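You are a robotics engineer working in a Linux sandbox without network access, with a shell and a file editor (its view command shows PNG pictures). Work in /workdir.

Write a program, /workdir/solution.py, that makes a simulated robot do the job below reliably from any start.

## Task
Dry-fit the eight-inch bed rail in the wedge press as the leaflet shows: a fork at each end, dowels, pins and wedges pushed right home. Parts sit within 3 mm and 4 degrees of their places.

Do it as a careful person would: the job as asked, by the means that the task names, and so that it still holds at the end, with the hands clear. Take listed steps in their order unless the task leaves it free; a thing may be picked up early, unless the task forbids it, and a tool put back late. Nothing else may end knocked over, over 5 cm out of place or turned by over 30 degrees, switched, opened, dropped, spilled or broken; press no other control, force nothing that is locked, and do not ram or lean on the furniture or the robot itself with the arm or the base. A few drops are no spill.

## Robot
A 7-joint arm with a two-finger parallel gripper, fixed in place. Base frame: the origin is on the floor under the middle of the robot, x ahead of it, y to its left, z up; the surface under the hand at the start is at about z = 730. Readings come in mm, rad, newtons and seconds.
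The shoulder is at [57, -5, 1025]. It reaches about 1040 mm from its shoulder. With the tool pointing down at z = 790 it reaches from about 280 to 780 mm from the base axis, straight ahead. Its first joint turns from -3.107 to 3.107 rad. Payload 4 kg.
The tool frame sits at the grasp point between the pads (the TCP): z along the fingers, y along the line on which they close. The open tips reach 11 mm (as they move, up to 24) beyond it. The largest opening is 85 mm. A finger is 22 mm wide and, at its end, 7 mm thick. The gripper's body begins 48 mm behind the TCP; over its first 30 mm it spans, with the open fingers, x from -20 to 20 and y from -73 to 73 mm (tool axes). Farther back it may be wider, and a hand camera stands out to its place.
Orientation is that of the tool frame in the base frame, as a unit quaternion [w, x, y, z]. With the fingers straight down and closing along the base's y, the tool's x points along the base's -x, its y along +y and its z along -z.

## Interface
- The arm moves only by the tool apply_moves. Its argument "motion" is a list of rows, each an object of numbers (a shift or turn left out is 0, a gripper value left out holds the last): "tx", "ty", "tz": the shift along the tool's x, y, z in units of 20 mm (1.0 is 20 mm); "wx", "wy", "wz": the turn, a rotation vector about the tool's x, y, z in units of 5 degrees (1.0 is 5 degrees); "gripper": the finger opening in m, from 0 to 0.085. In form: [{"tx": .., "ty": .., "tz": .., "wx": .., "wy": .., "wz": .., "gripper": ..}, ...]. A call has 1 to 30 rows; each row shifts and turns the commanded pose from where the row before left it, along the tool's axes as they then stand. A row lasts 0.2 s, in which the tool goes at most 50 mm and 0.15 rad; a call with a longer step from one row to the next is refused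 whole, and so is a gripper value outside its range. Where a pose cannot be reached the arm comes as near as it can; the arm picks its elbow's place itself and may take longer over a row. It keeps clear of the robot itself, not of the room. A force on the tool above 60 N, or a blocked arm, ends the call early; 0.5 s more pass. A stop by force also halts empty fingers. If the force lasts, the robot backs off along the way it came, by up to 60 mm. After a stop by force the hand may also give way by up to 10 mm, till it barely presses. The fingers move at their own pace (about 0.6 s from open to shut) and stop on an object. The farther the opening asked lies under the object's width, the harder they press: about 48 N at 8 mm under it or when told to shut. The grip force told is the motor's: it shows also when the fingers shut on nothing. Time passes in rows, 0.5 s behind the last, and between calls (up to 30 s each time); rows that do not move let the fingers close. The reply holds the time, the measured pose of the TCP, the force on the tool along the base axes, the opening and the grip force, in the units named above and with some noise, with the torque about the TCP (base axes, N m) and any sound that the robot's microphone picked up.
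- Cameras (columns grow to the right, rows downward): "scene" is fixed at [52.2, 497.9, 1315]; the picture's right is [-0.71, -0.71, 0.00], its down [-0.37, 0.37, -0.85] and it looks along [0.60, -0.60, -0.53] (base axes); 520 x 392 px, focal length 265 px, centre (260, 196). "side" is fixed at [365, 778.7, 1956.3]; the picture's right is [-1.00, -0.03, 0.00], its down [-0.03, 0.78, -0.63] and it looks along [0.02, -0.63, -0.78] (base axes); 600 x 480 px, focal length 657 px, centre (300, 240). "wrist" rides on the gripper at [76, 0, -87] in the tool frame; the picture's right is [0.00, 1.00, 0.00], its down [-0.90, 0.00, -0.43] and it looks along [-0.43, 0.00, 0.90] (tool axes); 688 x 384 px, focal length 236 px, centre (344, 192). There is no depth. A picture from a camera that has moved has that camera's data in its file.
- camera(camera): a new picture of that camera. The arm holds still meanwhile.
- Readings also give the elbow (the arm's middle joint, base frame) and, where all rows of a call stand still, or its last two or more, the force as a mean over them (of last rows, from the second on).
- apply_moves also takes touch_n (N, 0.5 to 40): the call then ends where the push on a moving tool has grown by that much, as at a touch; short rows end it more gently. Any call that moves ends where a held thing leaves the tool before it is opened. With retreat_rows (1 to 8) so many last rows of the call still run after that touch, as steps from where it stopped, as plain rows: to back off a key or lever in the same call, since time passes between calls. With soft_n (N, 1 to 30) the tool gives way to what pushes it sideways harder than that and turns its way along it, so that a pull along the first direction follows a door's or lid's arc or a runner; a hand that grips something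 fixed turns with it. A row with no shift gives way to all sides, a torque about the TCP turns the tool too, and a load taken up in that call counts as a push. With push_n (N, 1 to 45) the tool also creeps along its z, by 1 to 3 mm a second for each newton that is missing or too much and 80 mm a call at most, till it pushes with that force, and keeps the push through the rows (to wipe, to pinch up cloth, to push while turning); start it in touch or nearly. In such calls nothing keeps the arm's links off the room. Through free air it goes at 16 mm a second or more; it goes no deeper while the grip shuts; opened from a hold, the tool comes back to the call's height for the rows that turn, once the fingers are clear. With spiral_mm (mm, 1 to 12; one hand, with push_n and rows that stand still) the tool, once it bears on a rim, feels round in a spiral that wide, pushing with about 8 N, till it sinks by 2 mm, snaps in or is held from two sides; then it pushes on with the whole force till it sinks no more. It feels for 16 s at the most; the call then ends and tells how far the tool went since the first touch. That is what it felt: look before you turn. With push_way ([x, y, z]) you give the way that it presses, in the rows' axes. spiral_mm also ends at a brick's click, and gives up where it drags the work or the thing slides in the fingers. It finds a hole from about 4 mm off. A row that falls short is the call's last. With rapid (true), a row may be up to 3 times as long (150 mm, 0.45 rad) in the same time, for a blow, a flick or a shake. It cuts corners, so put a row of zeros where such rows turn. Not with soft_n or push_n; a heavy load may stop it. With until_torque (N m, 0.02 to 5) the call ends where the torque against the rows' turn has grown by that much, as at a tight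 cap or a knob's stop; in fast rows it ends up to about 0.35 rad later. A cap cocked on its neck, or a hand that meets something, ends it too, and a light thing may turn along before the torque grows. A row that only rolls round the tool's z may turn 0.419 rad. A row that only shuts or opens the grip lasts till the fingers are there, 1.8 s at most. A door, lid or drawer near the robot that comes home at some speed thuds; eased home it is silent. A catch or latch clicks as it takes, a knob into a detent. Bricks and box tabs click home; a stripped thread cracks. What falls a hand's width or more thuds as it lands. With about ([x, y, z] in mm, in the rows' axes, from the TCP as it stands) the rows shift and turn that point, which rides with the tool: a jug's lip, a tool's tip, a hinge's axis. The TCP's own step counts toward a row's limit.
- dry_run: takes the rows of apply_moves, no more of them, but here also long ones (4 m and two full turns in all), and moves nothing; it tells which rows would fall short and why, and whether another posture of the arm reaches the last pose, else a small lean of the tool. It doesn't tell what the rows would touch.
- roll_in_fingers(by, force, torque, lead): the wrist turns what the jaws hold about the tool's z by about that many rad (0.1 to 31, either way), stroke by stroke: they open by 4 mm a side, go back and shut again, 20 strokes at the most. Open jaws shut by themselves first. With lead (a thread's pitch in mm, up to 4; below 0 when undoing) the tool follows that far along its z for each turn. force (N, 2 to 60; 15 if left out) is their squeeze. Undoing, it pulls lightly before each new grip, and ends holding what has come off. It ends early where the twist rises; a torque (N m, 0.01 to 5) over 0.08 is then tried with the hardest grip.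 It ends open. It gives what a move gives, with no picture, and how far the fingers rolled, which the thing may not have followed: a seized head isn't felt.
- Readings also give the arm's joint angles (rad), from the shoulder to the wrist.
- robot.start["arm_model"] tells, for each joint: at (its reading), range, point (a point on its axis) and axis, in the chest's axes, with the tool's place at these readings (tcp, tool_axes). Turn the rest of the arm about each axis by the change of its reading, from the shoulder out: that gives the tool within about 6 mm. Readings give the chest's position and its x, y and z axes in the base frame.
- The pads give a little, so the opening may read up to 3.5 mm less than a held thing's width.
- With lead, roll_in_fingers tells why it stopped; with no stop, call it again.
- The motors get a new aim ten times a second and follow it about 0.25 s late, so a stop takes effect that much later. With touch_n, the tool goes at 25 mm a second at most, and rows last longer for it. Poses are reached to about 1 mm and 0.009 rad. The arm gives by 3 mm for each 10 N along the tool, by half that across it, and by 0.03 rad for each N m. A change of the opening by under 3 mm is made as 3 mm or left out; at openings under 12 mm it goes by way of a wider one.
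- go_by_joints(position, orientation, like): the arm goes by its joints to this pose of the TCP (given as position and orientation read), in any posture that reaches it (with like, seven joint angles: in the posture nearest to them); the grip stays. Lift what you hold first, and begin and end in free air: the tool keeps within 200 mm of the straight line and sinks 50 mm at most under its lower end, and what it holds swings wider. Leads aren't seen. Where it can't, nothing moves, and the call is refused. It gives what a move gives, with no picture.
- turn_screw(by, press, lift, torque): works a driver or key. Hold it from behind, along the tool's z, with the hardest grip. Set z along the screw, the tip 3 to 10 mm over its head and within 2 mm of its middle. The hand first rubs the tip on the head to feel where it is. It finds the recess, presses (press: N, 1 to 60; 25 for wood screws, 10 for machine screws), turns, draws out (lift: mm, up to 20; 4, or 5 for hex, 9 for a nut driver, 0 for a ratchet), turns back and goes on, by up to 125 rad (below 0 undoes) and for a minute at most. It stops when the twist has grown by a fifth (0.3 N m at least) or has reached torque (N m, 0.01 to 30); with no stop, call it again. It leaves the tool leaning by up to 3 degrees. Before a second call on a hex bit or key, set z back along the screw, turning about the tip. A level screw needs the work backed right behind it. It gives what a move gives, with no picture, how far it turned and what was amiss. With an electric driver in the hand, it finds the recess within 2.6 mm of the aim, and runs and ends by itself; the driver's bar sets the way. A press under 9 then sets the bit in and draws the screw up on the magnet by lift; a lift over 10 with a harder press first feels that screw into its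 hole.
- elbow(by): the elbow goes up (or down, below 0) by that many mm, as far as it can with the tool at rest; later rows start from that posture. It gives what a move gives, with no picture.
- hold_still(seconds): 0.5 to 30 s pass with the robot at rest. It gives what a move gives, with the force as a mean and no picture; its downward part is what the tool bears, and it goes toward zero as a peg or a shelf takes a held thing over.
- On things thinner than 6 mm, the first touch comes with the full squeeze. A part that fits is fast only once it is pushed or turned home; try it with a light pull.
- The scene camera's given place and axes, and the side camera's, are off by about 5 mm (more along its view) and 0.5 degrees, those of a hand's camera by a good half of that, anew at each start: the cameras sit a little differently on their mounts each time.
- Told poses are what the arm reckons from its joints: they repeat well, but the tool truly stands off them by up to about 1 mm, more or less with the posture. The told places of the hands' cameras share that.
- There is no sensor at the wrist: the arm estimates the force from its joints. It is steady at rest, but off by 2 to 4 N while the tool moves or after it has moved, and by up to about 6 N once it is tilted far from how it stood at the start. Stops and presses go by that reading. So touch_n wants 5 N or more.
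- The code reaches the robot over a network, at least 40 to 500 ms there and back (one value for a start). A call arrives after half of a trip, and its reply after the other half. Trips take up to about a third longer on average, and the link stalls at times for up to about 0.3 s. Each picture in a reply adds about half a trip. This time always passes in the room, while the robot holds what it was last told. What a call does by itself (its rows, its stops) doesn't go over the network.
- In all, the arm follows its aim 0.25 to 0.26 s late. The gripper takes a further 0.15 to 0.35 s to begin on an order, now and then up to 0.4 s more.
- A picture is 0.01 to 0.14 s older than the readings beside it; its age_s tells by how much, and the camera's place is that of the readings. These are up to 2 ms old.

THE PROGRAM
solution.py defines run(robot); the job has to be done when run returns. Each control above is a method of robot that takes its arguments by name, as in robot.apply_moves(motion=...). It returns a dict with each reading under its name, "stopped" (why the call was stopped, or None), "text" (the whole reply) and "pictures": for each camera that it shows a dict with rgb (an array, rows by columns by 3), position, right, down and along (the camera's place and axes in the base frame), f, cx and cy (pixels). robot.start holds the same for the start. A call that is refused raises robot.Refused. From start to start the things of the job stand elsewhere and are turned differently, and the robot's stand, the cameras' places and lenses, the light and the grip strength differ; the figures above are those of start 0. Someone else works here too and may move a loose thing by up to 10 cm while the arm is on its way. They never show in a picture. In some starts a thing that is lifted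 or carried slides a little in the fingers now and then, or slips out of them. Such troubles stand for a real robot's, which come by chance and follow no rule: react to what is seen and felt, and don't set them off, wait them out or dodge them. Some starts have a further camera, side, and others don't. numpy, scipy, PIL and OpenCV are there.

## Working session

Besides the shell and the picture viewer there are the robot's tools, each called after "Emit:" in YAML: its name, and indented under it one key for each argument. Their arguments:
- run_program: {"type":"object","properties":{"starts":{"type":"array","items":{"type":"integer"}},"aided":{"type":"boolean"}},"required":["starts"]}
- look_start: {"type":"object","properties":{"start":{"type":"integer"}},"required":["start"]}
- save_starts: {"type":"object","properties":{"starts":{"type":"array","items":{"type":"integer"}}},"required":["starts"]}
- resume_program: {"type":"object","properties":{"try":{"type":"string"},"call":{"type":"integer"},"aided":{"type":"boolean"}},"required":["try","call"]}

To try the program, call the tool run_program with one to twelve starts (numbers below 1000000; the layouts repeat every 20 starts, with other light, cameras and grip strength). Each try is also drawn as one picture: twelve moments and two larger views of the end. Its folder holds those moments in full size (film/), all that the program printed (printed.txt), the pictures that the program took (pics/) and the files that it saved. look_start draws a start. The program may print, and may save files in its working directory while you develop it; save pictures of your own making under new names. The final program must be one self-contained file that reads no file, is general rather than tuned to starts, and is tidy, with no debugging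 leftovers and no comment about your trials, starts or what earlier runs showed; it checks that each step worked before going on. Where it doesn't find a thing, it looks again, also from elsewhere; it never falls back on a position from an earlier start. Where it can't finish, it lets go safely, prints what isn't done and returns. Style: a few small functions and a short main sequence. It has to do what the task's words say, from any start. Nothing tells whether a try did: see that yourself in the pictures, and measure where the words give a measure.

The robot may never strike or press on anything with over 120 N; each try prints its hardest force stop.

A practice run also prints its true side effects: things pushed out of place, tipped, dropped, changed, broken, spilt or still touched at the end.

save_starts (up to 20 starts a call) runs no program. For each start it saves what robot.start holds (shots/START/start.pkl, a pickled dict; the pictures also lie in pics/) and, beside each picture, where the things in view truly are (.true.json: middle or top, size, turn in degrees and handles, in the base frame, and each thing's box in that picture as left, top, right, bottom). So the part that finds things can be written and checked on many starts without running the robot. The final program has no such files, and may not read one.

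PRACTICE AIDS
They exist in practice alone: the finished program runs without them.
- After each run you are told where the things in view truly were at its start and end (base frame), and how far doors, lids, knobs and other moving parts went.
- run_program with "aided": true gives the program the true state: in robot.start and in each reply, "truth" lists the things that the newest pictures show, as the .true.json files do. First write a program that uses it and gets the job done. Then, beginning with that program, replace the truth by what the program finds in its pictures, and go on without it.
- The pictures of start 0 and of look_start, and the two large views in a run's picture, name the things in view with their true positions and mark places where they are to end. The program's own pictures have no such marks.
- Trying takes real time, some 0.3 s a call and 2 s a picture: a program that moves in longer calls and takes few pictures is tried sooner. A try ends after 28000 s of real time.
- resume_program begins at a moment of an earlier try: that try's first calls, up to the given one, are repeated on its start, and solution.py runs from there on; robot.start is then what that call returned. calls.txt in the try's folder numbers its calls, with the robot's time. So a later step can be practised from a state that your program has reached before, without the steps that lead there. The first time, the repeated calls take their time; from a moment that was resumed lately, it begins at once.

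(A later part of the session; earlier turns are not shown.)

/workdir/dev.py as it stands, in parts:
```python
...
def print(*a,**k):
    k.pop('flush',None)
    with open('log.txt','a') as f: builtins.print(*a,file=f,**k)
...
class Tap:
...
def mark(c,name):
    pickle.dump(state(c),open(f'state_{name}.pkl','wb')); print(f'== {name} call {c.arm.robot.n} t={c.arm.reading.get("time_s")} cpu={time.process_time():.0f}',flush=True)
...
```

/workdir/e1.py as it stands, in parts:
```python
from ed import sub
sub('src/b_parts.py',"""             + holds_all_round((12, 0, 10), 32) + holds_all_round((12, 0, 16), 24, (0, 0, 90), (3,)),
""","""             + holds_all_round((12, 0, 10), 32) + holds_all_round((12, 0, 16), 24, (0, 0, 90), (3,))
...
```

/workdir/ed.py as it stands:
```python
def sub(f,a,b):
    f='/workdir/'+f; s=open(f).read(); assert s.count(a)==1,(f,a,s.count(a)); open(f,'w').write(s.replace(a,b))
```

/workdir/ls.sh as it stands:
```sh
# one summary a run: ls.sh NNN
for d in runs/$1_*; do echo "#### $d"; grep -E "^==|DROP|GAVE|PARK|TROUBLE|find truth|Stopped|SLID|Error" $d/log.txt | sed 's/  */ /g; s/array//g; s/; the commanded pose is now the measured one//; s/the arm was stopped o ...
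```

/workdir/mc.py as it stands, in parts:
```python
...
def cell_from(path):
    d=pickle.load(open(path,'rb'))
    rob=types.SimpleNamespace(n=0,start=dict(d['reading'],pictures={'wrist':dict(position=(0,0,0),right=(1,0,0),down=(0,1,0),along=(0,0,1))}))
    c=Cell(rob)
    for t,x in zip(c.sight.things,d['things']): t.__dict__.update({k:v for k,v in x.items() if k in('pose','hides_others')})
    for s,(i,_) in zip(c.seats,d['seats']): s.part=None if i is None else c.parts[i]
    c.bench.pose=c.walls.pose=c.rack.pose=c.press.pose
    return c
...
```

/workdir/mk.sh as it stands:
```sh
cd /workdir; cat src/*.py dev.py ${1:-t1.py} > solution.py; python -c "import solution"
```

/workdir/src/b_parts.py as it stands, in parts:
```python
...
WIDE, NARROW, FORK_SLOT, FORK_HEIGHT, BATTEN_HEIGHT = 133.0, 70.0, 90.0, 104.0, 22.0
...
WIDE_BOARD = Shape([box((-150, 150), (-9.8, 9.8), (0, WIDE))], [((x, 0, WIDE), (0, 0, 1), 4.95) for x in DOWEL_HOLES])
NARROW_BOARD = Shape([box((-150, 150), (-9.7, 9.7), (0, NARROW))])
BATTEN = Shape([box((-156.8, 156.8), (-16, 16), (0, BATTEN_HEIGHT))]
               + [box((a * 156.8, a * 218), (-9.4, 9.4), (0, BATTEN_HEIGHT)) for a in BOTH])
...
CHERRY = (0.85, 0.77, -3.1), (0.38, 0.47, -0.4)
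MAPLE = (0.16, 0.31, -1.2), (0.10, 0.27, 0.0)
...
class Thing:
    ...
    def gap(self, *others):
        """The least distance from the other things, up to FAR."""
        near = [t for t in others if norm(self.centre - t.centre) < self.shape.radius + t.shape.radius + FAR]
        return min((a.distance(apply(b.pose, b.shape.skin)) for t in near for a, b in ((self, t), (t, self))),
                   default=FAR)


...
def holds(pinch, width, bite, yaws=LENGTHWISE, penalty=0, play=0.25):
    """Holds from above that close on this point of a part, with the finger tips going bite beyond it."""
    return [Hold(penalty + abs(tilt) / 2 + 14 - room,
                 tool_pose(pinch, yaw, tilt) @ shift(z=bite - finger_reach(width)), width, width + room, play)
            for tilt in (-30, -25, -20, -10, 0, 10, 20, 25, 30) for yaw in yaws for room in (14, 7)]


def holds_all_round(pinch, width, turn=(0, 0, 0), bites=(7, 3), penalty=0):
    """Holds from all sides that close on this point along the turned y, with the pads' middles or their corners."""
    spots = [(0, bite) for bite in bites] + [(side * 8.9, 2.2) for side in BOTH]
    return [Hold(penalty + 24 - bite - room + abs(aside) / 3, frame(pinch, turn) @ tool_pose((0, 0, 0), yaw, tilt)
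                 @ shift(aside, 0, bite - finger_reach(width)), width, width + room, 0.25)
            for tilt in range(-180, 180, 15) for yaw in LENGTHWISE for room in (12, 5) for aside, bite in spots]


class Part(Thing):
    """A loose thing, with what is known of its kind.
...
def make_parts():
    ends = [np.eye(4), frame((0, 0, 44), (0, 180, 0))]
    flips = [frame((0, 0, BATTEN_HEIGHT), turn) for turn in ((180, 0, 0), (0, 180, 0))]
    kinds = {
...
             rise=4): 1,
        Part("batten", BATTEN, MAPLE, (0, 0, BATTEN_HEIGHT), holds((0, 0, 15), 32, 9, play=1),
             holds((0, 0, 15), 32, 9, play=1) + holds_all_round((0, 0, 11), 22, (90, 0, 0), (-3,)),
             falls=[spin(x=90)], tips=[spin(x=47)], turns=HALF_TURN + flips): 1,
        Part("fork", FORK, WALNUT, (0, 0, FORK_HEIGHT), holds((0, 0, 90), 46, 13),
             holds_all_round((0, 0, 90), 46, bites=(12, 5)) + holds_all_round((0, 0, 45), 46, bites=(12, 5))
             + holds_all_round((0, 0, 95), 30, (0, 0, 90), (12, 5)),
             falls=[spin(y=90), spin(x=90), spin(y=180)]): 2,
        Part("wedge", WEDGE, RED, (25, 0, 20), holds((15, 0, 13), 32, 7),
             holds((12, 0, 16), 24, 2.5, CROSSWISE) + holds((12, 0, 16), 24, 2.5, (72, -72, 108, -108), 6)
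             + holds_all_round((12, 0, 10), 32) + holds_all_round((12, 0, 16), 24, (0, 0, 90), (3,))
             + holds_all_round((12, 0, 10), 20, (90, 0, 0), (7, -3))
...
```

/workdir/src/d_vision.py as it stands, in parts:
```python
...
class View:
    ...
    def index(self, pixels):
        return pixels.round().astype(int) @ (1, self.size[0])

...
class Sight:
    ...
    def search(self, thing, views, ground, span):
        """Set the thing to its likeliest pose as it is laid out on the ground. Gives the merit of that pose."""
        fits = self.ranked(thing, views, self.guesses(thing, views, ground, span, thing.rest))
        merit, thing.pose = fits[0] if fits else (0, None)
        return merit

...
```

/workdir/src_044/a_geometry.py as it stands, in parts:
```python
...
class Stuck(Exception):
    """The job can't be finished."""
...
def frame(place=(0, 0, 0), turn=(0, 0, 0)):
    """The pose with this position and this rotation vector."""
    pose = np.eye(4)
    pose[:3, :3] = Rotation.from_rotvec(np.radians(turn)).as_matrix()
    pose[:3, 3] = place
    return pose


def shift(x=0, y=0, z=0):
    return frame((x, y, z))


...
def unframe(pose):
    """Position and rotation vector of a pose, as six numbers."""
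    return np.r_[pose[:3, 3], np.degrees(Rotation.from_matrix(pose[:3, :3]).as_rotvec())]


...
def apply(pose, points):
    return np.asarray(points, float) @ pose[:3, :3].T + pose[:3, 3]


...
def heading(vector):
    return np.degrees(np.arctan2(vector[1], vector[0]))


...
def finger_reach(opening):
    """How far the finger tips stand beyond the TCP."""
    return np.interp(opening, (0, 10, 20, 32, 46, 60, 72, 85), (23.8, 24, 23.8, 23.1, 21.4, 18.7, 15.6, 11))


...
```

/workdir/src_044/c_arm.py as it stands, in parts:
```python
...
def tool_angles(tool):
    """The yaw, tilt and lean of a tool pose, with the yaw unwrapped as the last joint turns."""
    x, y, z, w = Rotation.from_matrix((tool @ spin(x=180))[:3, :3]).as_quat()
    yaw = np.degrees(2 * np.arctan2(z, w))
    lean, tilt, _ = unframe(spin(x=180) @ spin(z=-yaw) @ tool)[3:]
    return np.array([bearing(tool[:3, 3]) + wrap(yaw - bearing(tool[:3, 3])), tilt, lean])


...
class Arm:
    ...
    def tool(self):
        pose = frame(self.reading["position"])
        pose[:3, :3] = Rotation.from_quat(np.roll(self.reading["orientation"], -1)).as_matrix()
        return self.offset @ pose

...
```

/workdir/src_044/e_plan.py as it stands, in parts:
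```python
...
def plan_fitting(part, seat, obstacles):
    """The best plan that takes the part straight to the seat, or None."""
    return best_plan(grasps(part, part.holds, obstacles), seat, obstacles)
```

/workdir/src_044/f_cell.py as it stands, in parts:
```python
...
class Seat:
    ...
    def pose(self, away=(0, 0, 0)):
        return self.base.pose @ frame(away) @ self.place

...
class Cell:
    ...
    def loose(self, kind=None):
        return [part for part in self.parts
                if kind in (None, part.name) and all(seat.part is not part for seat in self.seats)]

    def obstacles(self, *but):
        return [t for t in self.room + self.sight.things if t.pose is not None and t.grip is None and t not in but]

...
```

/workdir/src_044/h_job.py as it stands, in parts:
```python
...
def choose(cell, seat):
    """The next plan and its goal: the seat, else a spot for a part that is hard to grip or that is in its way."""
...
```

Emit:
run_program:
  starts: [456,457,458,459,460,461,462,463,469,471]
  aided: true

```text
start 456: the program ran to its end; ended at 907 s after 587 calls; force stops 1, the hardest at 60 N; side effects: none; picture: runs/047_start456/film.png
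truly, at the start (base frame, mm): wide cherry board middle [445.0, 296.0, 805.0], turned 0.0 degrees; narrow cherry board middle [445.0, 224.0, 773.0], turned 0.0 degrees; shouldered batten middle [285.0, -69.0, 741.0], turned -93.0 degrees; walnut fork middle [423.0, -490.0, 782.0], turned -18.0 degrees; steel pin middle [445.0, -344.0, 755.0], turned -90.0 degrees; red wedge middle [353.0, -4.0, 740.0], turned -85.0 degrees; walnut fork middle [493.0, -449.0, 782.0], turned -67.0 degrees; steel pin middle [445.0, -397.0, 755.0], turned -90.0 degrees; red wedge middle [355.0, -193.0, 740.0], turned -83.0 degrees; fluted dowel middle [298.0, -346.0, 756.0], turned -90.0 degrees; fluted dowel middle [298.0, -390.0, 756.0], turned -90.0 degrees; fluted dowel middle [298.0, -434.0, 756.0], turned -90.0 degrees; fluted dowel middle [342.0, -346.0, 756.0], turned -90.0 degrees; fluted dowel middle [342.0, -390.0, 756.0], turned -90.0 degrees; fluted dowel middle [342.0, -434.0, 756.0], turned -90.0 degrees
truly, at the end (base frame, mm): wide cherry board middle [467.0, -65.0, 815.0], turned -90.0 degrees; narrow cherry board middle [467.0, -65.0, 916.0], turned -90.0 degrees; shouldered batten middle [468.0, -65.0, 976.0], turned -90.0 degrees; walnut fork middle [467.0, -195.0, 913.0], turned -90.0 degrees; steel pin middle [461.0, 108.0, 1003.0], turned -90.0 degrees; red wedge middle [468.0, 103.0, 997.0], turned 90.0 degrees; walnut fork middle [467.0, 63.0, 913.0], turned 90.0 degrees; steel pin middle [460.0, -238.0, 1003.0], turned -89.0 degrees; red wedge middle [466.0, -233.0, 997.0], turned -90.0 degrees; rail leaflet middle [646.0, -523.0, 863.0], turned -91.0 degrees

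start 457: the program ran to its end; ended at 984 s after 652 calls; force stops 0; side effects: none; picture: runs/047_start457/film.png
truly, at the start (base frame, mm): wide cherry board middle [595.0, -247.0, 805.0], turned -45.0 degrees; narrow cherry board middle [544.0, -298.0, 773.0], turned -45.0 degrees; shouldered batten middle [242.0, -391.0, 741.0], turned -131.0 degrees; walnut fork middle [-8.0, -782.0, 782.0], turned -126.0 degrees; steel pin middle [143.0, -699.0, 755.0], turned -135.0 degrees; red wedge middle [372.0, -366.0, 740.0], turned 46.0 degrees; walnut fork middle [97.0, -808.0, 782.0], turned -125.0 degrees; steel pin middle [105.0, -736.0, 755.0], turned -135.0 degrees; red wedge middle [236.0, -494.0, 740.0], turned -138.0 degrees; fluted dowel middle [37.0, -597.0, 756.0], turned -135.0 degrees; fluted dowel middle [6.0, -628.0, 756.0], turned -135.0 degrees; fluted dowel middle [-25.0, -659.0, 756.0], turned -135.0 degrees; fluted dowel middle [68.0, -628.0, 756.0], turned -135.0 degrees; fluted dowel middle [37.0, -659.0, 756.0], turned -135.0 degrees; fluted dowel middle [6.0, -690.0, 756.0], turned -135.0 degrees
truly, at the end (base frame, mm): wide cherry board middle [354.0, -518.0, 815.0], turned -135.0 degrees; narrow cherry board middle [354.0, -518.0, 916.0], turned -135.0 degrees; shouldered batten middle [355.0, -518.0, 976.0], turned -135.0 degrees; walnut fork middle [445.0, -427.0, 913.0], turned 45.0 degrees; steel pin middle [472.0, -390.0, 1003.0], turned -135.0 degrees; red wedge middle [236.0, -636.0, 997.0], turned -135.0 degrees; walnut fork middle [265.0, -607.0, 913.0], turned -135.0 degrees; steel pin middle [228.0, -635.0, 1003.0], turned 47.0 degrees; red wedge middle [473.0, -398.0, 997.0], turned 45.0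 degrees; fluted dowel middle [269.0, -603.0, 881.0], turned 105.0 degrees; fluted dowel middle [303.0, -569.0, 881.0], turned -76.0 degrees; fluted dowel middle [337.0, -535.0, 881.0], turned -135.0 degrees; fluted dowel middle [439.0, -433.0, 881.0], turned -105.0 degrees; fluted dowel middle [405.0, -467.0, 881.0], turned 165.0 degrees; fluted dowel middle [371.0, -501.0, 881.0], turned -134.0 degrees

start 458: the program ran to its end; ended at 947 s after 655 calls; force stops 1, the hardest at 60 N; side effects: none; picture: runs/047_start458/film.png
truly, at the start (base frame, mm): wide cherry board middle [495.0, 296.0, 805.0], turned 0.0 degrees; narrow cherry board middle [604.0, 88.0, 765.0], turned -72.0 degrees; shouldered batten middle [355.0, -47.0, 741.0], turned -91.0 degrees; walnut fork middle [400.0, -501.0, 782.0], turned -77.0 degrees; steel pin middle [495.0, -344.0, 755.0], turned -90.0 degrees; red wedge middle [416.0, 52.0, 740.0], turned 97.0 degrees; walnut fork middle [470.0, -485.0, 782.0], turned -86.0 degrees; steel pin middle [495.0, -397.0, 755.0], turned -90.0 degrees; red wedge middle [410.0, -161.0, 740.0], turned -84.0 degrees; fluted dowel middle [348.0, -346.0, 756.0], turned -90.0 degrees; fluted dowel middle [348.0, -390.0, 756.0], turned -90.0 degrees; fluted dowel middle [348.0, -434.0, 756.0], turned -90.0 degrees; fluted dowel middle [392.0, -346.0, 756.0], turned -90.0 degrees; fluted dowel middle [392.0, -390.0, 756.0], turned -90.0 degrees; fluted dowel middle [392.0, -434.0, 756.0], turned -90.0 degrees
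truly, at the end (base frame, mm): wide cherry board middle [517.0, -65.0, 815.0], turned -90.0 degrees; narrow cherry board middle [517.0, -65.0, 916.0], turned -90.0 degrees; shouldered batten middle [517.0, -65.0, 976.0], turned -90.0 degrees; walnut fork middle [517.0, -194.0, 913.0], turned -90.0 degrees; steel pin middle [511.0, -238.0, 1003.0], turned -90.0 degrees; red wedge middle [518.0, -233.0, 997.0], turned -90.0 degrees; walnut fork middle [517.0, 64.0, 913.0], turned 90.0 degrees; steel pin middle [510.0, 107.0, 1003.0], turned -90.0 degrees; red wedge middle [516.0, 103.0, 997.0], turned 90.0 degrees; fluted dowel middle [517.0, -185.0, 881.0], turned 61.0 degrees; fluted dowel middle [517.0, -137.0, 881.0], turned -30.0 degrees; fluted dowel middle [517.0, -89.0, 881.0], turned -90.0 degrees; fluted dowel middle [517.0, 55.0, 881.0], turned -60.0 degrees; fluted dowel middle [517.0, 7.0, 881.0], turned -151.0 degrees; fluted dowel middle [517.0, -41.0, 881.0], turned -90.0 degrees; rail leaflet middle [689.0, -495.0, 863.0], turned -90.0 degrees

start 459: the program ran to its end; ended at 983 s after 679 calls; force stops 2, the hardest at 60 N; side effects: none; picture: runs/047_start459/film.png
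truly, at the start (base frame, mm): wide cherry board middle [701.0, -70.0, 805.0], turned -45.0 degrees; narrow cherry board middle [650.0, -121.0, 773.0], turned -45.0 degrees; shouldered batten middle [331.0, -217.0, 741.0], turned -134.0 degrees; walnut fork middle [110.0, -619.0, 782.0], turned -142.0 degrees; steel pin middle [249.0, -522.0, 755.0], turned -135.0 degrees; red wedge middle [417.0, -233.0, 740.0], turned -158.0 degrees; walnut fork middle [209.0, -621.0, 782.0], turned -135.0 degrees; steel pin middle [211.0, -560.0, 755.0], turned -135.0 degrees; red wedge middle [282.0, -377.0, 740.0], turned -93.0 degrees; fluted dowel middle [143.0, -420.0, 756.0], turned -135.0 degrees; fluted dowel middle [112.0, -451.0, 756.0], turned -135.0 degrees; fluted dowel middle [81.0, -482.0, 756.0], turned -135.0 degrees; fluted dowel middle [174.0, -451.0, 756.0], turned -135.0 degrees; fluted dowel middle [143.0, -482.0, 756.0], turned -135.0 degrees; fluted dowel middle [112.0, -513.0, 756.0], turned -135.0 degrees
truly, at the end (base frame, mm): wide cherry board middle [460.0, -342.0, 815.0], turned 45.0 degrees; narrow cherry board middle [460.0, -342.0, 916.0], turned 45.0 degrees; shouldered batten middle [461.0, -341.0, 976.0], turned -135.0 degrees; walnut fork middle [552.0, -250.0, 913.0], turned 45.0 degrees; steel pin middle [579.0, -214.0, 1003.0], turned -136.0 degrees; red wedge middle [580.0, -222.0, 997.0], turned 45.0 degrees; walnut fork middle [370.0, -431.0, 913.0], turned -135.0 degrees; steel pin middle [335.0, -458.0, 1003.0], turned -135.0 degrees; red wedge middle [342.0, -460.0, 997.0], turned -135.0 degrees; fluted dowel middle [376.0, -426.0, 881.0], turned 16.0 degrees; fluted dowel middle [410.0, -392.0, 881.0], turned -75.0 degrees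; fluted dowel middle [477.0, -325.0, 881.0], turned -46.0 degrees; fluted dowel middle [545.0, -257.0, 881.0], turned -106.0 degrees; fluted dowel middle [511.0, -291.0, 881.0], turned 164.0 degrees; fluted dowel middle [443.0, -358.0, 881.0], turned -45.0 degrees; rail leaflet middle [293.0, -757.0, 863.0], turned -136.0 degrees

start 460: the program ran to its end; ended at 979 s after 585 calls; force stops 2, the hardest at 60 N; side effects: none; picture: runs/047_start460/film.png
truly, at the start (base frame, mm): wide cherry board middle [445.0, 296.0, 805.0], turned 0.0 degrees; narrow cherry board middle [445.0, 224.0, 773.0], turned 0.0 degrees; shouldered batten middle [268.0, -85.0, 741.0], turned -90.0 degrees; walnut fork middle [396.0, -468.0, 782.0], turned 128.0 degrees; steel pin middle [445.0, -344.0, 755.0], turned -90.0 degrees; red wedge middle [371.0, -20.0, 740.0], turned 98.0 degrees; walnut fork middle [484.0, -497.0, 782.0], turned -67.0 degrees; steel pin middle [445.0, -397.0, 755.0], turned -90.0 degrees; red wedge middle [361.0, -191.0, 740.0], turned -109.0 degrees; fluted dowel middle [298.0, -346.0, 756.0], turned -90.0 degrees; fluted dowel middle [298.0, -390.0, 756.0], turned -90.0 degrees; fluted dowel middle [298.0, -434.0, 756.0], turned -90.0 degrees; fluted dowel middle [342.0, -346.0, 756.0], turned -90.0 degrees; fluted dowel middle [342.0, -390.0, 756.0], turned -90.0 degrees; fluted dowel middle [342.0, -434.0, 756.0], turned -90.0 degrees
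truly, at the end (base frame, mm): wide cherry board middle [467.0, -66.0, 815.0], turned -90.0 degrees; narrow cherry board middle [467.0, -66.0, 916.0], turned -90.0 degrees; shouldered batten middle [467.0, -66.0, 976.0], turned -90.0 degrees; walnut fork middle [467.0, 64.0, 913.0], turned -90.0 degrees; steel pin middle [461.0, 108.0, 1003.0], turned -90.0 degrees; red wedge middle [468.0, -233.0, 997.0], turned -90.0 degrees; walnut fork middle [467.0, -194.0, 913.0], turned -90.0 degrees; steel pin middle [461.0, -238.0, 1003.0], turned -90.0 degrees; red wedge middle [468.0, 103.0, 997.0], turned 90.0 degrees; fluted dowel middle [467.0, -186.0, 881.0], turned 59.0 degrees; fluted dowel middle [467.0, -138.0, 881.0], turned -30.0 degrees; fluted dowel middle [467.0, -90.0, 881.0], turned -90.0 degrees; fluted dowel middle [467.0, 54.0, 881.0], turned -59.0 degrees; fluted dowel middle [467.0, 6.0, 881.0], turned -151.0 degrees; fluted dowel middle [467.0, -42.0, 881.0], turned 179.0 degrees; rail leaflet middle [641.0, -476.0, 863.0], turned -91.0 degrees

start 461: the program ran to its end; ended at 614 s after 348 calls; force stops 0; side effects: none; picture: runs/047_start461/film.png
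truly, at the start (base frame, mm): wide cherry board middle [595.0, -35.0, 805.0], turned -45.0 degrees; narrow cherry board middle [550.0, -210.0, 765.0], turned -94.0 degrees; shouldered batten middle [288.0, -117.0, 741.0], turned 54.0 degrees; walnut fork middle [39.0, -556.0, 782.0], turned -158.0 degrees; steel pin middle [143.0, -487.0, 755.0], turned -135.0 degrees; red wedge middle [347.0, -180.0, 740.0], turned 53.0 degrees; walnut fork middle [108.0, -610.0, 782.0], turned -133.0 degrees; steel pin middle [105.0, -524.0, 755.0], turned -135.0 degrees; red wedge middle [266.0, -278.0, 740.0], turned 47.0 degrees; fluted dowel middle [37.0, -385.0, 756.0], turned -135.0 degrees; fluted dowel middle [6.0, -416.0, 756.0], turned -135.0 degrees; fluted dowel middle [-25.0, -447.0, 756.0], turned -135.0 degrees; fluted dowel middle [68.0, -416.0, 756.0], turned -135.0 degrees; fluted dowel middle [37.0, -447.0, 756.0], turned -135.0 degrees; fluted dowel middle [6.0, -478.0, 756.0], turned -135.0 degrees
truly, at the end (base frame, mm): wide cherry board middle [356.0, -305.0, 815.0], turned -135.0 degrees; narrow cherry board middle [550.0, -210.0, 765.0], turned -94.0 degrees; shouldered batten middle [288.0, -117.0, 741.0], turned 54.0 degrees; walnut fork middle [39.0, -556.0, 782.0], turned -158.0 degrees; steel pin middle [143.0, -487.0, 755.0], turned -135.0 degrees; red wedge middle [347.0, -180.0, 740.0], turned 53.0 degrees; walnut fork middle [108.0, -610.0, 782.0], turned -133.0 degrees; steel pin middle [105.0, -524.0, 755.0], turned -135.0 degrees; red wedge middle [266.0, -278.0, 740.0], turned 47.0 degrees; fluted dowel middle [271.0, -390.0, 881.0], turned 15.0 degrees; fluted dowel middle [305.0, -356.0, 881.0], turned -76.0 degrees; fluted dowel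 middle [339.0, -322.0, 881.0], turned -135.0 degrees; fluted dowel middle [441.0, -220.0, 881.0], turned -105.0 degrees; fluted dowel middle [407.0, -254.0, 881.0], turned 165.0 degrees; fluted dowel middle [373.0, -288.0, 881.0], turned -45.0 degrees
Stopped: the narrow board can't be gripped. Not fitted: narrow board, fork, fork, batten, pin, pin, wedge, wedge.

start 462: the program ran to its end; ended at 946 s after 596 calls; force stops 1, the hardest at 60 N; side effects: none; picture: runs/047_start462/film.png
truly, at the start (base frame, mm): wide cherry board middle [701.0, -70.0, 805.0], turned -45.0 degrees; narrow cherry board middle [650.0, -121.0, 773.0], turned -45.0 degrees; shouldered batten middle [349.0, -193.0, 741.0], turned -135.0 degrees; walnut fork middle [106.0, -602.0, 782.0], turned -115.0 degrees; steel pin middle [249.0, -522.0, 755.0], turned -135.0 degrees; red wedge middle [463.0, -169.0, 740.0], turned 25.0 degrees; walnut fork middle [176.0, -664.0, 782.0], turned -133.0 degrees; steel pin middle [211.0, -560.0, 755.0], turned -135.0 degrees; red wedge middle [277.0, -351.0, 740.0], turned -140.0 degrees; fluted dowel middle [143.0, -420.0, 756.0], turned -135.0 degrees; fluted dowel middle [112.0, -451.0, 756.0], turned -135.0 degrees; fluted dowel middle [81.0, -482.0, 756.0], turned -135.0 degrees; fluted dowel middle [174.0, -451.0, 756.0], turned -135.0 degrees; fluted dowel middle [143.0, -482.0, 756.0], turned -135.0 degrees; fluted dowel middle [112.0, -513.0, 756.0], turned -135.0 degrees
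truly, at the end (base frame, mm): wide cherry board middle [460.0, -341.0, 815.0], turned 45.0 degrees; narrow cherry board middle [460.0, -341.0, 916.0], turned 45.0 degrees; shouldered batten middle [460.0, -341.0, 976.0], turned -135.0 degrees; walnut fork middle [553.0, -249.0, 913.0], turned 45.0 degrees; steel pin middle [335.0, -458.0, 1003.0], turned -135.0 degrees; red wedge middle [342.0, -460.0, 997.0], turned -135.0 degrees; walnut fork middle [370.0, -431.0, 913.0], turned -135.0 degrees; steel pin middle [579.0, -214.0, 1003.0], turned -135.0 degrees; red wedge middle [581.0, -223.0, 997.0], turned 45.0 degrees; fluted dowel middle [375.0, -426.0, 881.0], turned 15.0 degrees; fluted dowel middle [409.0, -392.0, 881.0], turned -74.0 degrees; fluted dowel middle [477.0, -324.0, 881.0], turned -44.0 degrees; fluted dowel middle [545.0, -256.0, 881.0], turned -105.0 degrees; fluted dowel middle [511.0, -290.0, 881.0], turned 165.0 degrees; fluted dowel middle [443.0, -358.0, 881.0], turned -44.0 degrees; rail leaflet middle [278.0, -764.0, 863.0], turned -135.0 degrees

start 463: the program ran to its end; ended at 1010 s after 680 calls; force stops 1, the hardest at 60 N; side effects: none; picture: runs/047_start463/film.png
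truly, at the start (base frame, mm): wide cherry board middle [630.0, -141.0, 805.0], turned -45.0 degrees; narrow cherry board middle [579.0, -192.0, 773.0], turned -45.0 degrees; shouldered batten middle [277.0, -270.0, 741.0], turned -136.0 degrees; walnut fork middle [46.0, -688.0, 782.0], turned -125.0 degrees; steel pin middle [178.0, -593.0, 755.0], turned -135.0 degrees; red wedge middle [384.0, -250.0, 740.0], turned -133.0 degrees; walnut fork middle [102.0, -740.0, 782.0], turned -138.0 degrees; steel pin middle [140.0, -630.0, 755.0], turned -135.0 degrees; red wedge middle [188.0, -504.0, 740.0], turned 114.0 degrees; fluted dowel middle [72.0, -491.0, 756.0], turned -135.0 degrees; fluted dowel middle [41.0, -522.0, 756.0], turned -135.0 degrees; fluted dowel middle [10.0, -553.0, 756.0], turned -135.0 degrees; fluted dowel middle [103.0, -522.0, 756.0], turned -135.0 degrees; fluted dowel middle [72.0, -553.0, 756.0], turned -135.0 degrees; fluted dowel middle [41.0, -584.0, 756.0], turned -135.0 degrees
truly, at the end (base frame, mm): wide cherry board middle [390.0, -412.0, 815.0], turned -135.0 degrees; narrow cherry board middle [390.0, -412.0, 916.0], turned -135.0 degrees; shouldered batten middle [390.0, -411.0, 976.0], turned -135.0 degrees; walnut fork middle [481.0, -321.0, 913.0], turned 45.0 degrees; steel pin middle [508.0, -285.0, 1003.0], turned -135.0 degrees; red wedge middle [510.0, -293.0, 997.0], turned 45.0 degrees; walnut fork middle [299.0, -502.0, 913.0], turned -135.0 degrees; steel pin middle [264.0, -529.0, 1003.0], turned -135.0 degrees; red wedge middle [271.0, -530.0, 997.0], turned -135.0 degrees; fluted dowel middle [305.0, -496.0, 881.0], turned 15.0 degrees; fluted dowel middle [339.0, -462.0, 881.0], turned -75.0 degrees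; fluted dowel middle [373.0, -428.0, 881.0], turned -135.0 degrees; fluted dowel middle [475.0, -327.0, 881.0], turned -105.0 degrees; fluted dowel middle [441.0, -361.0, 881.0], turned 164.0 degrees; fluted dowel middle [407.0, -395.0, 881.0], turned -134.0 degrees; rail leaflet middle [251.0, -790.0, 863.0], turned -135.0 degrees

start 469: the program ran to its end; ended at 1080 s after 698 calls; force stops 0; side effects: none; picture: runs/047_start469/film.png
truly, at the start (base frame, mm): wide cherry board middle [595.0, -105.0, 805.0], turned -45.0 degrees; narrow cherry board middle [658.0, -99.0, 765.0], turned -46.0 degrees; shouldered batten middle [252.0, -243.0, 741.0], turned -140.0 degrees; walnut fork middle [60.0, -612.0, 782.0], turned -140.0 degrees; steel pin middle [143.0, -557.0, 755.0], turned -135.0 degrees; red wedge middle [339.0, -251.0, 740.0], turned 43.0 degrees; walnut fork middle [7.0, -641.0, 782.0], turned -158.0 degrees; steel pin middle [105.0, -595.0, 755.0], turned -135.0 degrees; red wedge middle [220.0, -378.0, 740.0], turned -140.0 degrees; fluted dowel middle [37.0, -455.0, 756.0], turned -135.0 degrees; fluted dowel middle [6.0, -486.0, 756.0], turned -135.0 degrees; fluted dowel middle [-25.0, -518.0, 756.0], turned -135.0 degrees; fluted dowel middle [68.0, -486.0, 756.0], turned -135.0 degrees; fluted dowel middle [37.0, -518.0, 756.0], turned -135.0 degrees; fluted dowel middle [6.0, -549.0, 756.0], turned -135.0 degrees
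truly, at the end (base frame, mm): wide cherry board middle [356.0, -375.0, 815.0], turned -135.0 degrees; narrow cherry board middle [356.0, -376.0, 916.0], turned -135.0 degrees; shouldered batten middle [355.0, -376.0, 976.0], turned -135.0 degrees; walnut fork middle [446.0, -285.0, 913.0], turned 45.0 degrees; steel pin middle [228.0, -494.0, 1003.0], turned -135.0 degrees; red wedge middle [474.0, -257.0, 997.0], turned 45.0 degrees; walnut fork middle [264.0, -467.0, 913.0], turned -135.0 degrees; steel pin middle [472.0, -249.0, 1003.0], turned -135.0 degrees; red wedge middle [237.0, -495.0, 997.0], turned -135.0 degrees; fluted dowel middle [271.0, -460.0, 881.0], turned 17.0 degrees; fluted dowel middle [305.0, -426.0, 881.0], turned -76.0 degrees; fluted dowel middle [339.0, -392.0, 881.0], turned -136.0 degrees; fluted dowel middle [441.0, -291.0, 881.0], turned -105.0 degrees; fluted dowel middle [407.0, -324.0, 881.0], turned 165.0 degrees; fluted dowel middle [373.0, -358.0, 881.0], turned 136.0 degrees; rail leaflet middle [172.0, -802.0, 863.0], turned -135.0 degrees

start 471: the program ran to its end; ended at 931 s after 598 calls; force stops 0; side effects: none; picture: runs/047_start471/film.png
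truly, at the start (base frame, mm): wide cherry board middle [445.0, 346.0, 805.0], turned 0.0 degrees; narrow cherry board middle [624.0, 44.0, 765.0], turned 83.0 degrees; shouldered batten middle [276.0, 28.0, 741.0], turned -89.0 degrees; walnut fork middle [366.0, -439.0, 782.0], turned -84.0 degrees; steel pin middle [445.0, -294.0, 755.0], turned -90.0 degrees; red wedge middle [348.0, 143.0, 740.0], turned 117.0 degrees; walnut fork middle [431.0, -414.0, 782.0], turned -94.0 degrees; steel pin middle [445.0, -347.0, 755.0], turned -90.0 degrees; red wedge middle [358.0, -168.0, 740.0], turned -114.0 degrees; fluted dowel middle [298.0, -296.0, 756.0], turned -90.0 degrees; fluted dowel middle [298.0, -340.0, 756.0], turned -90.0 degrees; fluted dowel middle [298.0, -384.0, 756.0], turned -90.0 degrees; fluted dowel middle [342.0, -296.0, 756.0], turned -90.0 degrees; fluted dowel middle [342.0, -340.0, 756.0], turned -90.0 degrees; fluted dowel middle [342.0, -384.0, 756.0], turned -90.0 degrees
truly, at the end (base frame, mm): wide cherry board middle [467.0, -15.0, 815.0], turned -90.0 degrees; narrow cherry board middle [467.0, -15.0, 916.0], turned -90.0 degrees; shouldered batten middle [467.0, -15.0, 976.0], turned 90.0 degrees; walnut fork middle [467.0, -144.0, 913.0], turned -90.0 degrees; steel pin middle [460.0, 158.0, 1003.0], turned -90.0 degrees; red wedge middle [467.0, 153.0, 997.0], turned 90.0 degrees; walnut fork middle [467.0, 113.0, 913.0], turned 90.0 degrees; steel pin middle [460.0, -188.0, 1003.0], turned -90.0 degrees; red wedge middle [467.0, -183.0, 997.0], turned -90.0 degrees; fluted dowel middle [467.0, -135.0, 881.0], turned 61.0 degrees; fluted dowel middle [467.0, -87.0, 881.0], turned -31.0 degrees; fluted dowel middle [467.0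, -39.0, 881.0], turned -90.0 degrees; fluted dowel middle [467.0, 105.0, 881.0], turned -61.0 degrees; fluted dowel middle [467.0, 57.0, 881.0], turned -150.0 degrees; fluted dowel middle [467.0, 9.0, 881.0], turned 60.0 degrees; rail leaflet middle [643.0, -421.0, 863.0], turned -89.0 degrees
```

```bash
cd /workdir && cat > o49.py <<'E'
from mc import *
paths={int(re.search(r'start(\d+)',p)[1])%20:p for p in sorted(glob.glob(f'runs/0[34][1357]*/state_7.pkl'))}
def H(depth,x=0): return holds((x,0,NARROW-depth/2),20,depth/2,play=1)
sets={'deep':H(54),'mid':H(34),'shallow':H(18),'off':H(34,30)+H(34,-30),'off60':H(34,60)+H(34,-60)}
def job3(seed):
    rng=np.random.default_rng(seed); lay=list(paths)[seed%len(paths)]; c=cell_from(paths[lay]); seat=c.seats[7]; part=c.loose('narrow board')[0]
    p0=inv(c.press.pose)@part.pose
    if seed>=len(paths):
        for _ in range(999):
            a=rng.uniform(0,7); r=rng.uniform(30,100)
            part.pose=c.press.pose@frame((p0[0,3]+r*np.cos(a),p0[1,3]+r*np.sin(a),0),(0,0,heading(p0[:3,0])+rng.uniform(-40,40)))
            e=apply(inv(c.press.pose)@part.pose,part.shape.corners)
            if part.gap(*[t for t in c.obstacles(part) if t.name!='bench'])>15 and e[:,0].max()<430 and e[:,1].max()<235: break
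        else: return None
    out=[]
    for k,hs in sets.items():
        part.holds=sorted(hs,key=lambda h:h.penalty); pl=plan_fitting(part,seat,c.obstacles(part)); out.append(pl and round(pl.cost))
    return lay,unframe(inv(c.press.pose)@part.pose)[[0,1,5]].round(),out
print(len(paths),list(sets))
with Pool(2) as p:
    R=[r for r in p.map(job3,range(len(paths)*4),1) if r]
print(len(R))
for r in R:
    if r[2][0] is None or r[2][0]>12: print(*r)
E
timeout 560 python o49.py
```

```text
20 ['deep', 'mid', 'shallow', 'off', 'off60']
55
1 [206. -71.  41.] [None, 35, 30, 7, 5]
18 [154. -87.  18.] [16, 8, 11, 2, 7]
1 [ 276. -122.    2.] [None, 14, 2, 9, 2]
6 [229.   7.  90.] [None, None, None, None, 6]
4 [227. -11.  89.] [None, None, None, 25, 9]
3 [234. -45.  90.] [24, 15, 18, 21, 20]
7 [231. -59.  73.] [None, 21, 11, 2, 5]
14 [232. -21.  90.] [None, None, None, 19, 19]
6 [226. -14.  89.] [None, None, None, None, 8]
0 [226. -22.  88.] [None, None, None, 8, 7]
4 [230. -35.  90.] [None, 35, 24, 14, 19]
5 [233.  15.  90.] [None, None, None, 25, 9]
11 [ 124. -205.  167.] [16, 14, 13, 4, 2]
15 [232. -32.  90.] [None, None, 29, 16, 22]
2 [226. -17.  90.] [None, None, None, 18, 9]
10 [232. -39.  91.] [47, 23, 17, 19, 20]
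19 [231. -13.  91.] [None, None, None, 26, 23]
1 [ 273. -126.    3.] [21, 7, 2, 2, 2]
7 [229.   3.  89.] [None, None, None, None, 6]
14 [232.   6.  90.] [None, None, None, None, 4]
6 [229. -12.  89.] [None, None, None, None, 12]
9 [418. -52.  90.] [18, 15, 1, 1, 1]
0 [229.  -5.  88.] [None, None, None, None, 8]
4 [227.  -9.  90.] [None, None, None, 28, 12]
5 [232. -12.  90.] [None, None, None, None, 25]
13 [231. -38.  91.] [54, 27, 18, 16, 22]
3 [232. -30.  91.] [None, None, None, 17, 24]
```

```bash
cd /workdir && python - <<'E'
from ed import sub
sub('src/b_parts.py','''def holds_all_round(''','''def holds_along(top, width, *depths):
    """Holds that go this deep under the top of a long part: best the deepest, and at its middle."""
    return [hold for depth in depths for x in (0, 30, 60) for hold in holds(
        (x, 0, top - depth / 2), width, depth / 2, penalty=(max(depths) - depth) / 3 + x / 2.5, play=1)]


def holds_all_round(''')
sub('src/b_parts.py','''        Part("wide board", WIDE_BOARD, CHERRY, (0, 0, WIDE), holds((0, 0, WIDE - 35), 20, 19, play=1), rise=4): 1,
        Part("narrow board", NARROW_BOARD, CHERRY, (0, 0, NARROW), holds((0, 0, NARROW - 35), 20, 19, play=1),
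             rise=4): 1,
        Part("batten", BATTEN, MAPLE, (0, 0, BATTEN_HEIGHT), holds((0, 0, 15), 32, 9, play=1),
             holds((0, 0, 15), 32, 9, play=1) + holds_all_round((0, 0, 11), 22, (90, 0, 0), (-3,)),
''','''        Part("wide board", WIDE_BOARD, CHERRY, (0, 0, WIDE), holds_along(WIDE, 20, 54, 34), rise=4): 1,
        Part("narrow board", NARROW_BOARD, CHERRY, (0, 0, NARROW), holds_along(NARROW, 20, 54, 34), rise=4): 1,
        Part("batten", BATTEN, MAPLE, (0, 0, BATTEN_HEIGHT), holds_along(BATTEN_HEIGHT, 32, 16),
             holds_along(BATTEN_HEIGHT, 32, 16) + holds_all_round((0, 0, 11), 22, (90, 0, 0), (-3,)),
''')
E
cat > o50.py <<'E'
from mc import *
def job3(a):
    k,lay=a; paths={int(re.search(r'start(\d+)',p)[1])%20:p for p in sorted(glob.glob(f'runs/0[34][1357]*/state_{k}.pkl'))}
    c=cell_from(paths[lay]); seat=c.seats[k]; t=time.time(); pl,goal=choose(c,seat)
    tip=(pl.hold.tool@shift(z=finger_reach(pl.hold.width)))[:3,3]
    return f'{lay}:c{pl.cost:.0f},x{tip[0]:.0f},z{tip[2]:.0f},t{tool_angles(pl.pose@pl.hold.tool)[1]:.0f}{"" if goal is seat else "PARK"}'
with Pool(2) as p:
    for k in (0,7,10): print(k,*p.map(job3,[(k,l) for l in range(20)],1))
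E
timeout 560 python o50.py; sh ls.sh 047 | grep -v "PARK wedge\|find truth"
```

```text
0 0:c1,x0,z79,t0 1:c1,x0,z79,t-0 2:c1,x0,z79,t0 3:c1,x0,z79,t-0 4:c1,x0,z79,t-0 5:c1,x0,z79,t-0 6:c1,x0,z79,t0 7:c1,x0,z79,t-0 8:c1,x0,z79,t-0 9:c1,x0,z79,t0 10:c1,x0,z79,t0 11:c1,x0,z79,t0 12:c1,x0,z79,t-0 13:c1,x0,z79,t-0 14:c1,x0,z79,t-0 15:c1,x0,z79,t0 16:c1,x0,z79,t-0 17:c1,x0,z79,t-0 18:c1,x0,z79,t0 19:c1,x0,z79,t-0
7 0:c1,x0,z16,t0 1:c25,x-27,z36,t-10 2:c1,x-0,z16,t0 3:c1,x0,z16,t-0 4:c1,x0,z16,t0 5:c1,x-0,z16,t-0 6:c1,x0,z16,t0 7:c1,x0,z16,t-0 8:c1,x0,z16,t-0 9:c1,x0,z16,t0 10:c1,x0,z16,t0 11:c2,x0,z16,t0 12:c2,x-0,z16,t0 13:c1,x0,z16,t-0 14:c1,x0,z16,t-0 15:c1,x0,z16,t0 16:c1,x0,z16,t-0 17:c1,x0,z16,t-0 18:c15,x3,z36,t-10 19:c1,x0,z16,t-0
10 0:c20,x3,z6,t-20 1:c9,x1,z6,t-10 2:c3,x-0,z6,t-0 3:c3,x0,z6,t0 4:c3,x0,z6,t-0 5:c3,x-0,z6,t-0 6:c12,x-1,z6,t-10 7:c21,x3,z6,t-20 8:c7,x0,z6,t0 9:c4,x0,z6,t0 10:c12,x1,z6,t-10 11:c23,x3,z7,t-25 12:c3,x-0,z6,t0 13:c12,x1,z6,t-10 14:c24,x3,z7,t-25 15:c24,x3,z7,t-25 16:c13,x1,z6,t-10 17:c2,x0,z6,t0 18:c3,x0,z6,t0 19:c10,x-0,z6,t-0
#### runs/047_start456
#### runs/047_start457
#### runs/047_start458
[13] TROUBLE 541 the wedge is not where it was 46.4
#### runs/047_start459
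[0] SLID 73 wide board 3.6
#### runs/047_start460
#### runs/047_start461
[7]Stopped: the narrow board can't be gripped. Not fitted: narrow board, fork, fork, batten, pin, pin, wedge, wedge.
#### runs/047_start462
#### runs/047_start463
#### runs/047_start469
[13] SLID 565 wedge 3.0
#### runs/047_start471
```

```bash
cd /workdir && cat > t7.py <<'E'
# long parts are held beside their middles
_c3=complete
def complete(c,s):
    i=c.seats.index(s)
    if i==0:
        mark(c,0)
        if apply(inv(c.press.pose),c.parts[1].centre)[2]>39:
            for p in c.parts[:3]: p.holds=[h for h in p.holds if (h.tool@shift(z=finger_reach(h.width)))[0,3]>50]
    if i>10: raise Stuck('harness end')
    _c3(c,s); mark(c,i+1)
_run=run
def run(robot):
    _run(Tap(robot))
E
sh mk.sh t7.py
```

```text
(no output)
```

Emit:
run_program:
  starts: [481,478,482,487]
  aided: true

```text
start 481: the program ran to its end; ended at 678 s after 463 calls; force stops 2, the hardest at 60 N; side effects: none; picture: runs/048_start481/film.png
truly, at the start (base frame, mm): wide cherry board middle [595.0, -35.0, 805.0], turned -45.0 degrees; narrow cherry board middle [550.0, -210.0, 765.0], turned -94.0 degrees; shouldered batten middle [288.0, -117.0, 741.0], turned 54.0 degrees; walnut fork middle [39.0, -556.0, 782.0], turned -158.0 degrees; steel pin middle [143.0, -487.0, 755.0], turned -135.0 degrees; red wedge middle [347.0, -180.0, 740.0], turned 53.0 degrees; walnut fork middle [108.0, -610.0, 782.0], turned -133.0 degrees; steel pin middle [105.0, -524.0, 755.0], turned -135.0 degrees; red wedge middle [266.0, -278.0, 740.0], turned 47.0 degrees; fluted dowel middle [37.0, -385.0, 756.0], turned -135.0 degrees; fluted dowel middle [6.0, -416.0, 756.0], turned -135.0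 degrees; fluted dowel middle [-25.0, -447.0, 756.0], turned -135.0 degrees; fluted dowel middle [68.0, -416.0, 756.0], turned -135.0 degrees; fluted dowel middle [37.0, -447.0, 756.0], turned -135.0 degrees; fluted dowel middle [6.0, -478.0, 756.0], turned -135.0 degrees
truly, at the end (base frame, mm): wide cherry board middle [355.0, -306.0, 815.0], turned -135.0 degrees; narrow cherry board middle [355.0, -306.0, 916.0], turned 45.0 degrees; shouldered batten middle [355.0, -306.0, 976.0], turned -135.0 degrees; walnut fork middle [264.0, -397.0, 913.0], turned -135.0 degrees; steel pin middle [143.0, -487.0, 755.0], turned -135.0 degrees; red wedge middle [347.0, -180.0, 740.0], turned 53.0 degrees; walnut fork middle [446.0, -214.0, 913.0], turned 45.0 degrees; steel pin middle [105.0, -524.0, 755.0], turned -135.0 degrees; red wedge middle [266.0, -278.0, 740.0], turned 47.0 degrees; fluted dowel middle [270.0, -391.0, 881.0], turned 15.0 degrees; fluted dowel middle [304.0, -357.0, 881.0], turned -75.0 degrees; fluted dowel middle [338.0, -323.0, 881.0], turned -136.0 degrees; fluted dowel middle [440.0, -221.0, 881.0], turned -106.0 degrees; fluted dowel middle [406.0, -255.0, 881.0], turned 164.0 degrees; fluted dowel middle [372.0, -289.0, 881.0], turned -45.0 degrees

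start 478: the program ran to its end; ended at 819 s after 519 calls; force stops 1, the hardest at 60 N; side effects: none; picture: runs/048_start478/film.png
truly, at the start (base frame, mm): wide cherry board middle [495.0, 296.0, 805.0], turned 0.0 degrees; narrow cherry board middle [604.0, 88.0, 765.0], turned -72.0 degrees; shouldered batten middle [355.0, -47.0, 741.0], turned -91.0 degrees; walnut fork middle [400.0, -501.0, 782.0], turned -77.0 degrees; steel pin middle [495.0, -344.0, 755.0], turned -90.0 degrees; red wedge middle [416.0, 52.0, 740.0], turned 97.0 degrees; walnut fork middle [470.0, -485.0, 782.0], turned -86.0 degrees; steel pin middle [495.0, -397.0, 755.0], turned -90.0 degrees; red wedge middle [410.0, -161.0, 740.0], turned -84.0 degrees; fluted dowel middle [348.0, -346.0, 756.0], turned -90.0 degrees; fluted dowel middle [348.0, -390.0, 756.0], turned -90.0 degrees; fluted dowel middle [348.0, -434.0, 756.0], turned -90.0 degrees; fluted dowel middle [392.0, -346.0, 756.0], turned -90.0 degrees; fluted dowel middle [392.0, -390.0, 756.0], turned -90.0 degrees; fluted dowel middle [392.0, -434.0, 756.0], turned -90.0 degrees
truly, at the end (base frame, mm): wide cherry board middle [517.0, -65.0, 815.0], turned -90.0 degrees; narrow cherry board middle [517.0, -64.0, 916.0], turned -90.0 degrees; shouldered batten middle [518.0, -66.0, 976.0], turned -90.0 degrees; walnut fork middle [517.0, -194.0, 913.0], turned -90.0 degrees; steel pin middle [495.0, -344.0, 755.0], turned -90.0 degrees; red wedge middle [416.0, 52.0, 740.0], turned 97.0 degrees; walnut fork middle [517.0, 64.0, 913.0], turned 90.0 degrees; steel pin middle [495.0, -397.0, 755.0], turned -90.0 degrees; red wedge middle [410.0, -161.0, 740.0], turned -84.0 degrees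; fluted dowel middle [517.0, -185.0, 881.0], turned 60.0 degrees; fluted dowel middle [517.0, -137.0, 881.0], turned -31.0 degrees; fluted dowel middle [517.0, -89.0, 881.0], turned -90.0 degrees; fluted dowel middle [517.0, 55.0, 881.0], turned -60.0 degrees; fluted dowel middle [517.0, 7.0, 881.0], turned -150.0 degrees; fluted dowel middle [517.0, -41.0, 881.0], turned -90.0 degrees

start 482: the program ran to its end; ended at 1092 s after 678 calls; force stops 0; side effects: none; picture: runs/048_start482/film.png
truly, at the start (base frame, mm): wide cherry board middle [701.0, -70.0, 805.0], turned -45.0 degrees; narrow cherry board middle [650.0, -121.0, 773.0], turned -45.0 degrees; shouldered batten middle [349.0, -193.0, 741.0], turned -135.0 degrees; walnut fork middle [106.0, -602.0, 782.0], turned -115.0 degrees; steel pin middle [249.0, -522.0, 755.0], turned -135.0 degrees; red wedge middle [463.0, -169.0, 740.0], turned 25.0 degrees; walnut fork middle [176.0, -664.0, 782.0], turned -133.0 degrees; steel pin middle [211.0, -560.0, 755.0], turned -135.0 degrees; red wedge middle [277.0, -351.0, 740.0], turned -140.0 degrees; fluted dowel middle [143.0, -420.0, 756.0], turned -135.0 degrees; fluted dowel middle [112.0, -451.0, 756.0], turned -135.0 degrees; fluted dowel middle [81.0, -482.0, 756.0], turned -135.0 degrees; fluted dowel middle [174.0, -451.0, 756.0], turned -135.0 degrees; fluted dowel middle [143.0, -482.0, 756.0], turned -135.0 degrees; fluted dowel middle [112.0, -513.0, 756.0], turned -135.0 degrees
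truly, at the end (base frame, mm): wide cherry board middle [462.0, -341.0, 815.0], turned 45.0 degrees; narrow cherry board middle [462.0, -340.0, 916.0], turned 45.0 degrees; shouldered batten middle [461.0, -340.0, 976.0], turned -135.0 degrees; walnut fork middle [552.0, -250.0, 913.0], turned 45.0 degrees; steel pin middle [249.0, -522.0, 755.0], turned -135.0 degrees; red wedge middle [463.0, -169.0, 740.0], turned 25.0 degrees; walnut fork middle [370.0, -432.0, 913.0], turned -135.0 degrees; steel pin middle [211.0, -560.0, 755.0], turned -135.0 degrees; red wedge middle [277.0, -351.0, 740.0], turned -140.0 degrees; fluted dowel middle [377.0, -425.0, 881.0], turned -29.0 degrees; fluted dowel middle [411.0, -392.0, 881.0], turned -90.0 degrees; fluted dowel middle [479.0, -324.0, 881.0], turned -46.0 degrees; fluted dowel middle [546.0, -256.0, 881.0], turned -105.0 degrees; fluted dowel middle [512.0, -290.0, 881.0], turned 164.0 degrees

start 487: the program ran to its end; ended at 671 s after 461 calls; force stops 0; side effects: none; picture: runs/048_start487/film.png
truly, at the start (base frame, mm): wide cherry board middle [445.0, 346.0, 805.0], turned 0.0 degrees; narrow cherry board middle [445.0, 274.0, 773.0], turned 0.0 degrees; shouldered batten middle [289.0, -13.0, 741.0], turned -86.0 degrees; walnut fork middle [404.0, -446.0, 782.0], turned -108.0 degrees; steel pin middle [445.0, -294.0, 755.0], turned -90.0 degrees; red wedge middle [378.0, 71.0, 740.0], turned 123.0 degrees; walnut fork middle [474.0, -461.0, 782.0], turned -102.0 degrees; steel pin middle [445.0, -347.0, 755.0], turned -90.0 degrees; red wedge middle [360.0, -153.0, 740.0], turned -82.0 degrees; fluted dowel middle [298.0, -296.0, 756.0], turned -90.0 degrees;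 fluted dowel middle [298.0, -340.0, 756.0], turned -90.0 degrees; fluted dowel middle [298.0, -384.0, 756.0], turned -90.0 degrees; fluted dowel middle [342.0, -296.0, 756.0], turned -90.0 degrees; fluted dowel middle [342.0, -340.0, 756.0], turned -90.0 degrees; fluted dowel middle [342.0, -384.0, 756.0], turned -90.0 degrees
truly, at the end (base frame, mm): wide cherry board middle [467.0, -14.0, 815.0], turned -90.0 degrees; narrow cherry board middle [467.0, -14.0, 916.0], turned 90.0 degrees; shouldered batten middle [468.0, -14.0, 976.0], turned -90.0 degrees; walnut fork middle [467.0, 114.0, 913.0], turned 90.0 degrees; steel pin middle [445.0, -294.0, 755.0], turned -90.0 degrees; red wedge middle [378.0, 71.0, 740.0], turned 123.0 degrees; walnut fork middle [467.0, -143.0, 913.0], turned -90.0 degrees; steel pin middle [445.0, -347.0, 755.0], turned -90.0 degrees; red wedge middle [360.0, -153.0, 740.0], turned -82.0 degrees; fluted dowel middle [467.0, -134.0, 881.0], turned 60.0 degrees; fluted dowel middle [467.0, -86.0, 881.0], turned -30.0 degrees; fluted dowel middle [467.0, -38.0, 881.0], turned -90.0 degrees; fluted dowel middle [467.0, 106.0, 881.0], turned -60.0 degrees; fluted dowel middle [467.0, 58.0, 881.0], turned -151.0 degrees; fluted dowel middle [467.0, 10.0, 881.0], turned 91.0 degrees
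```

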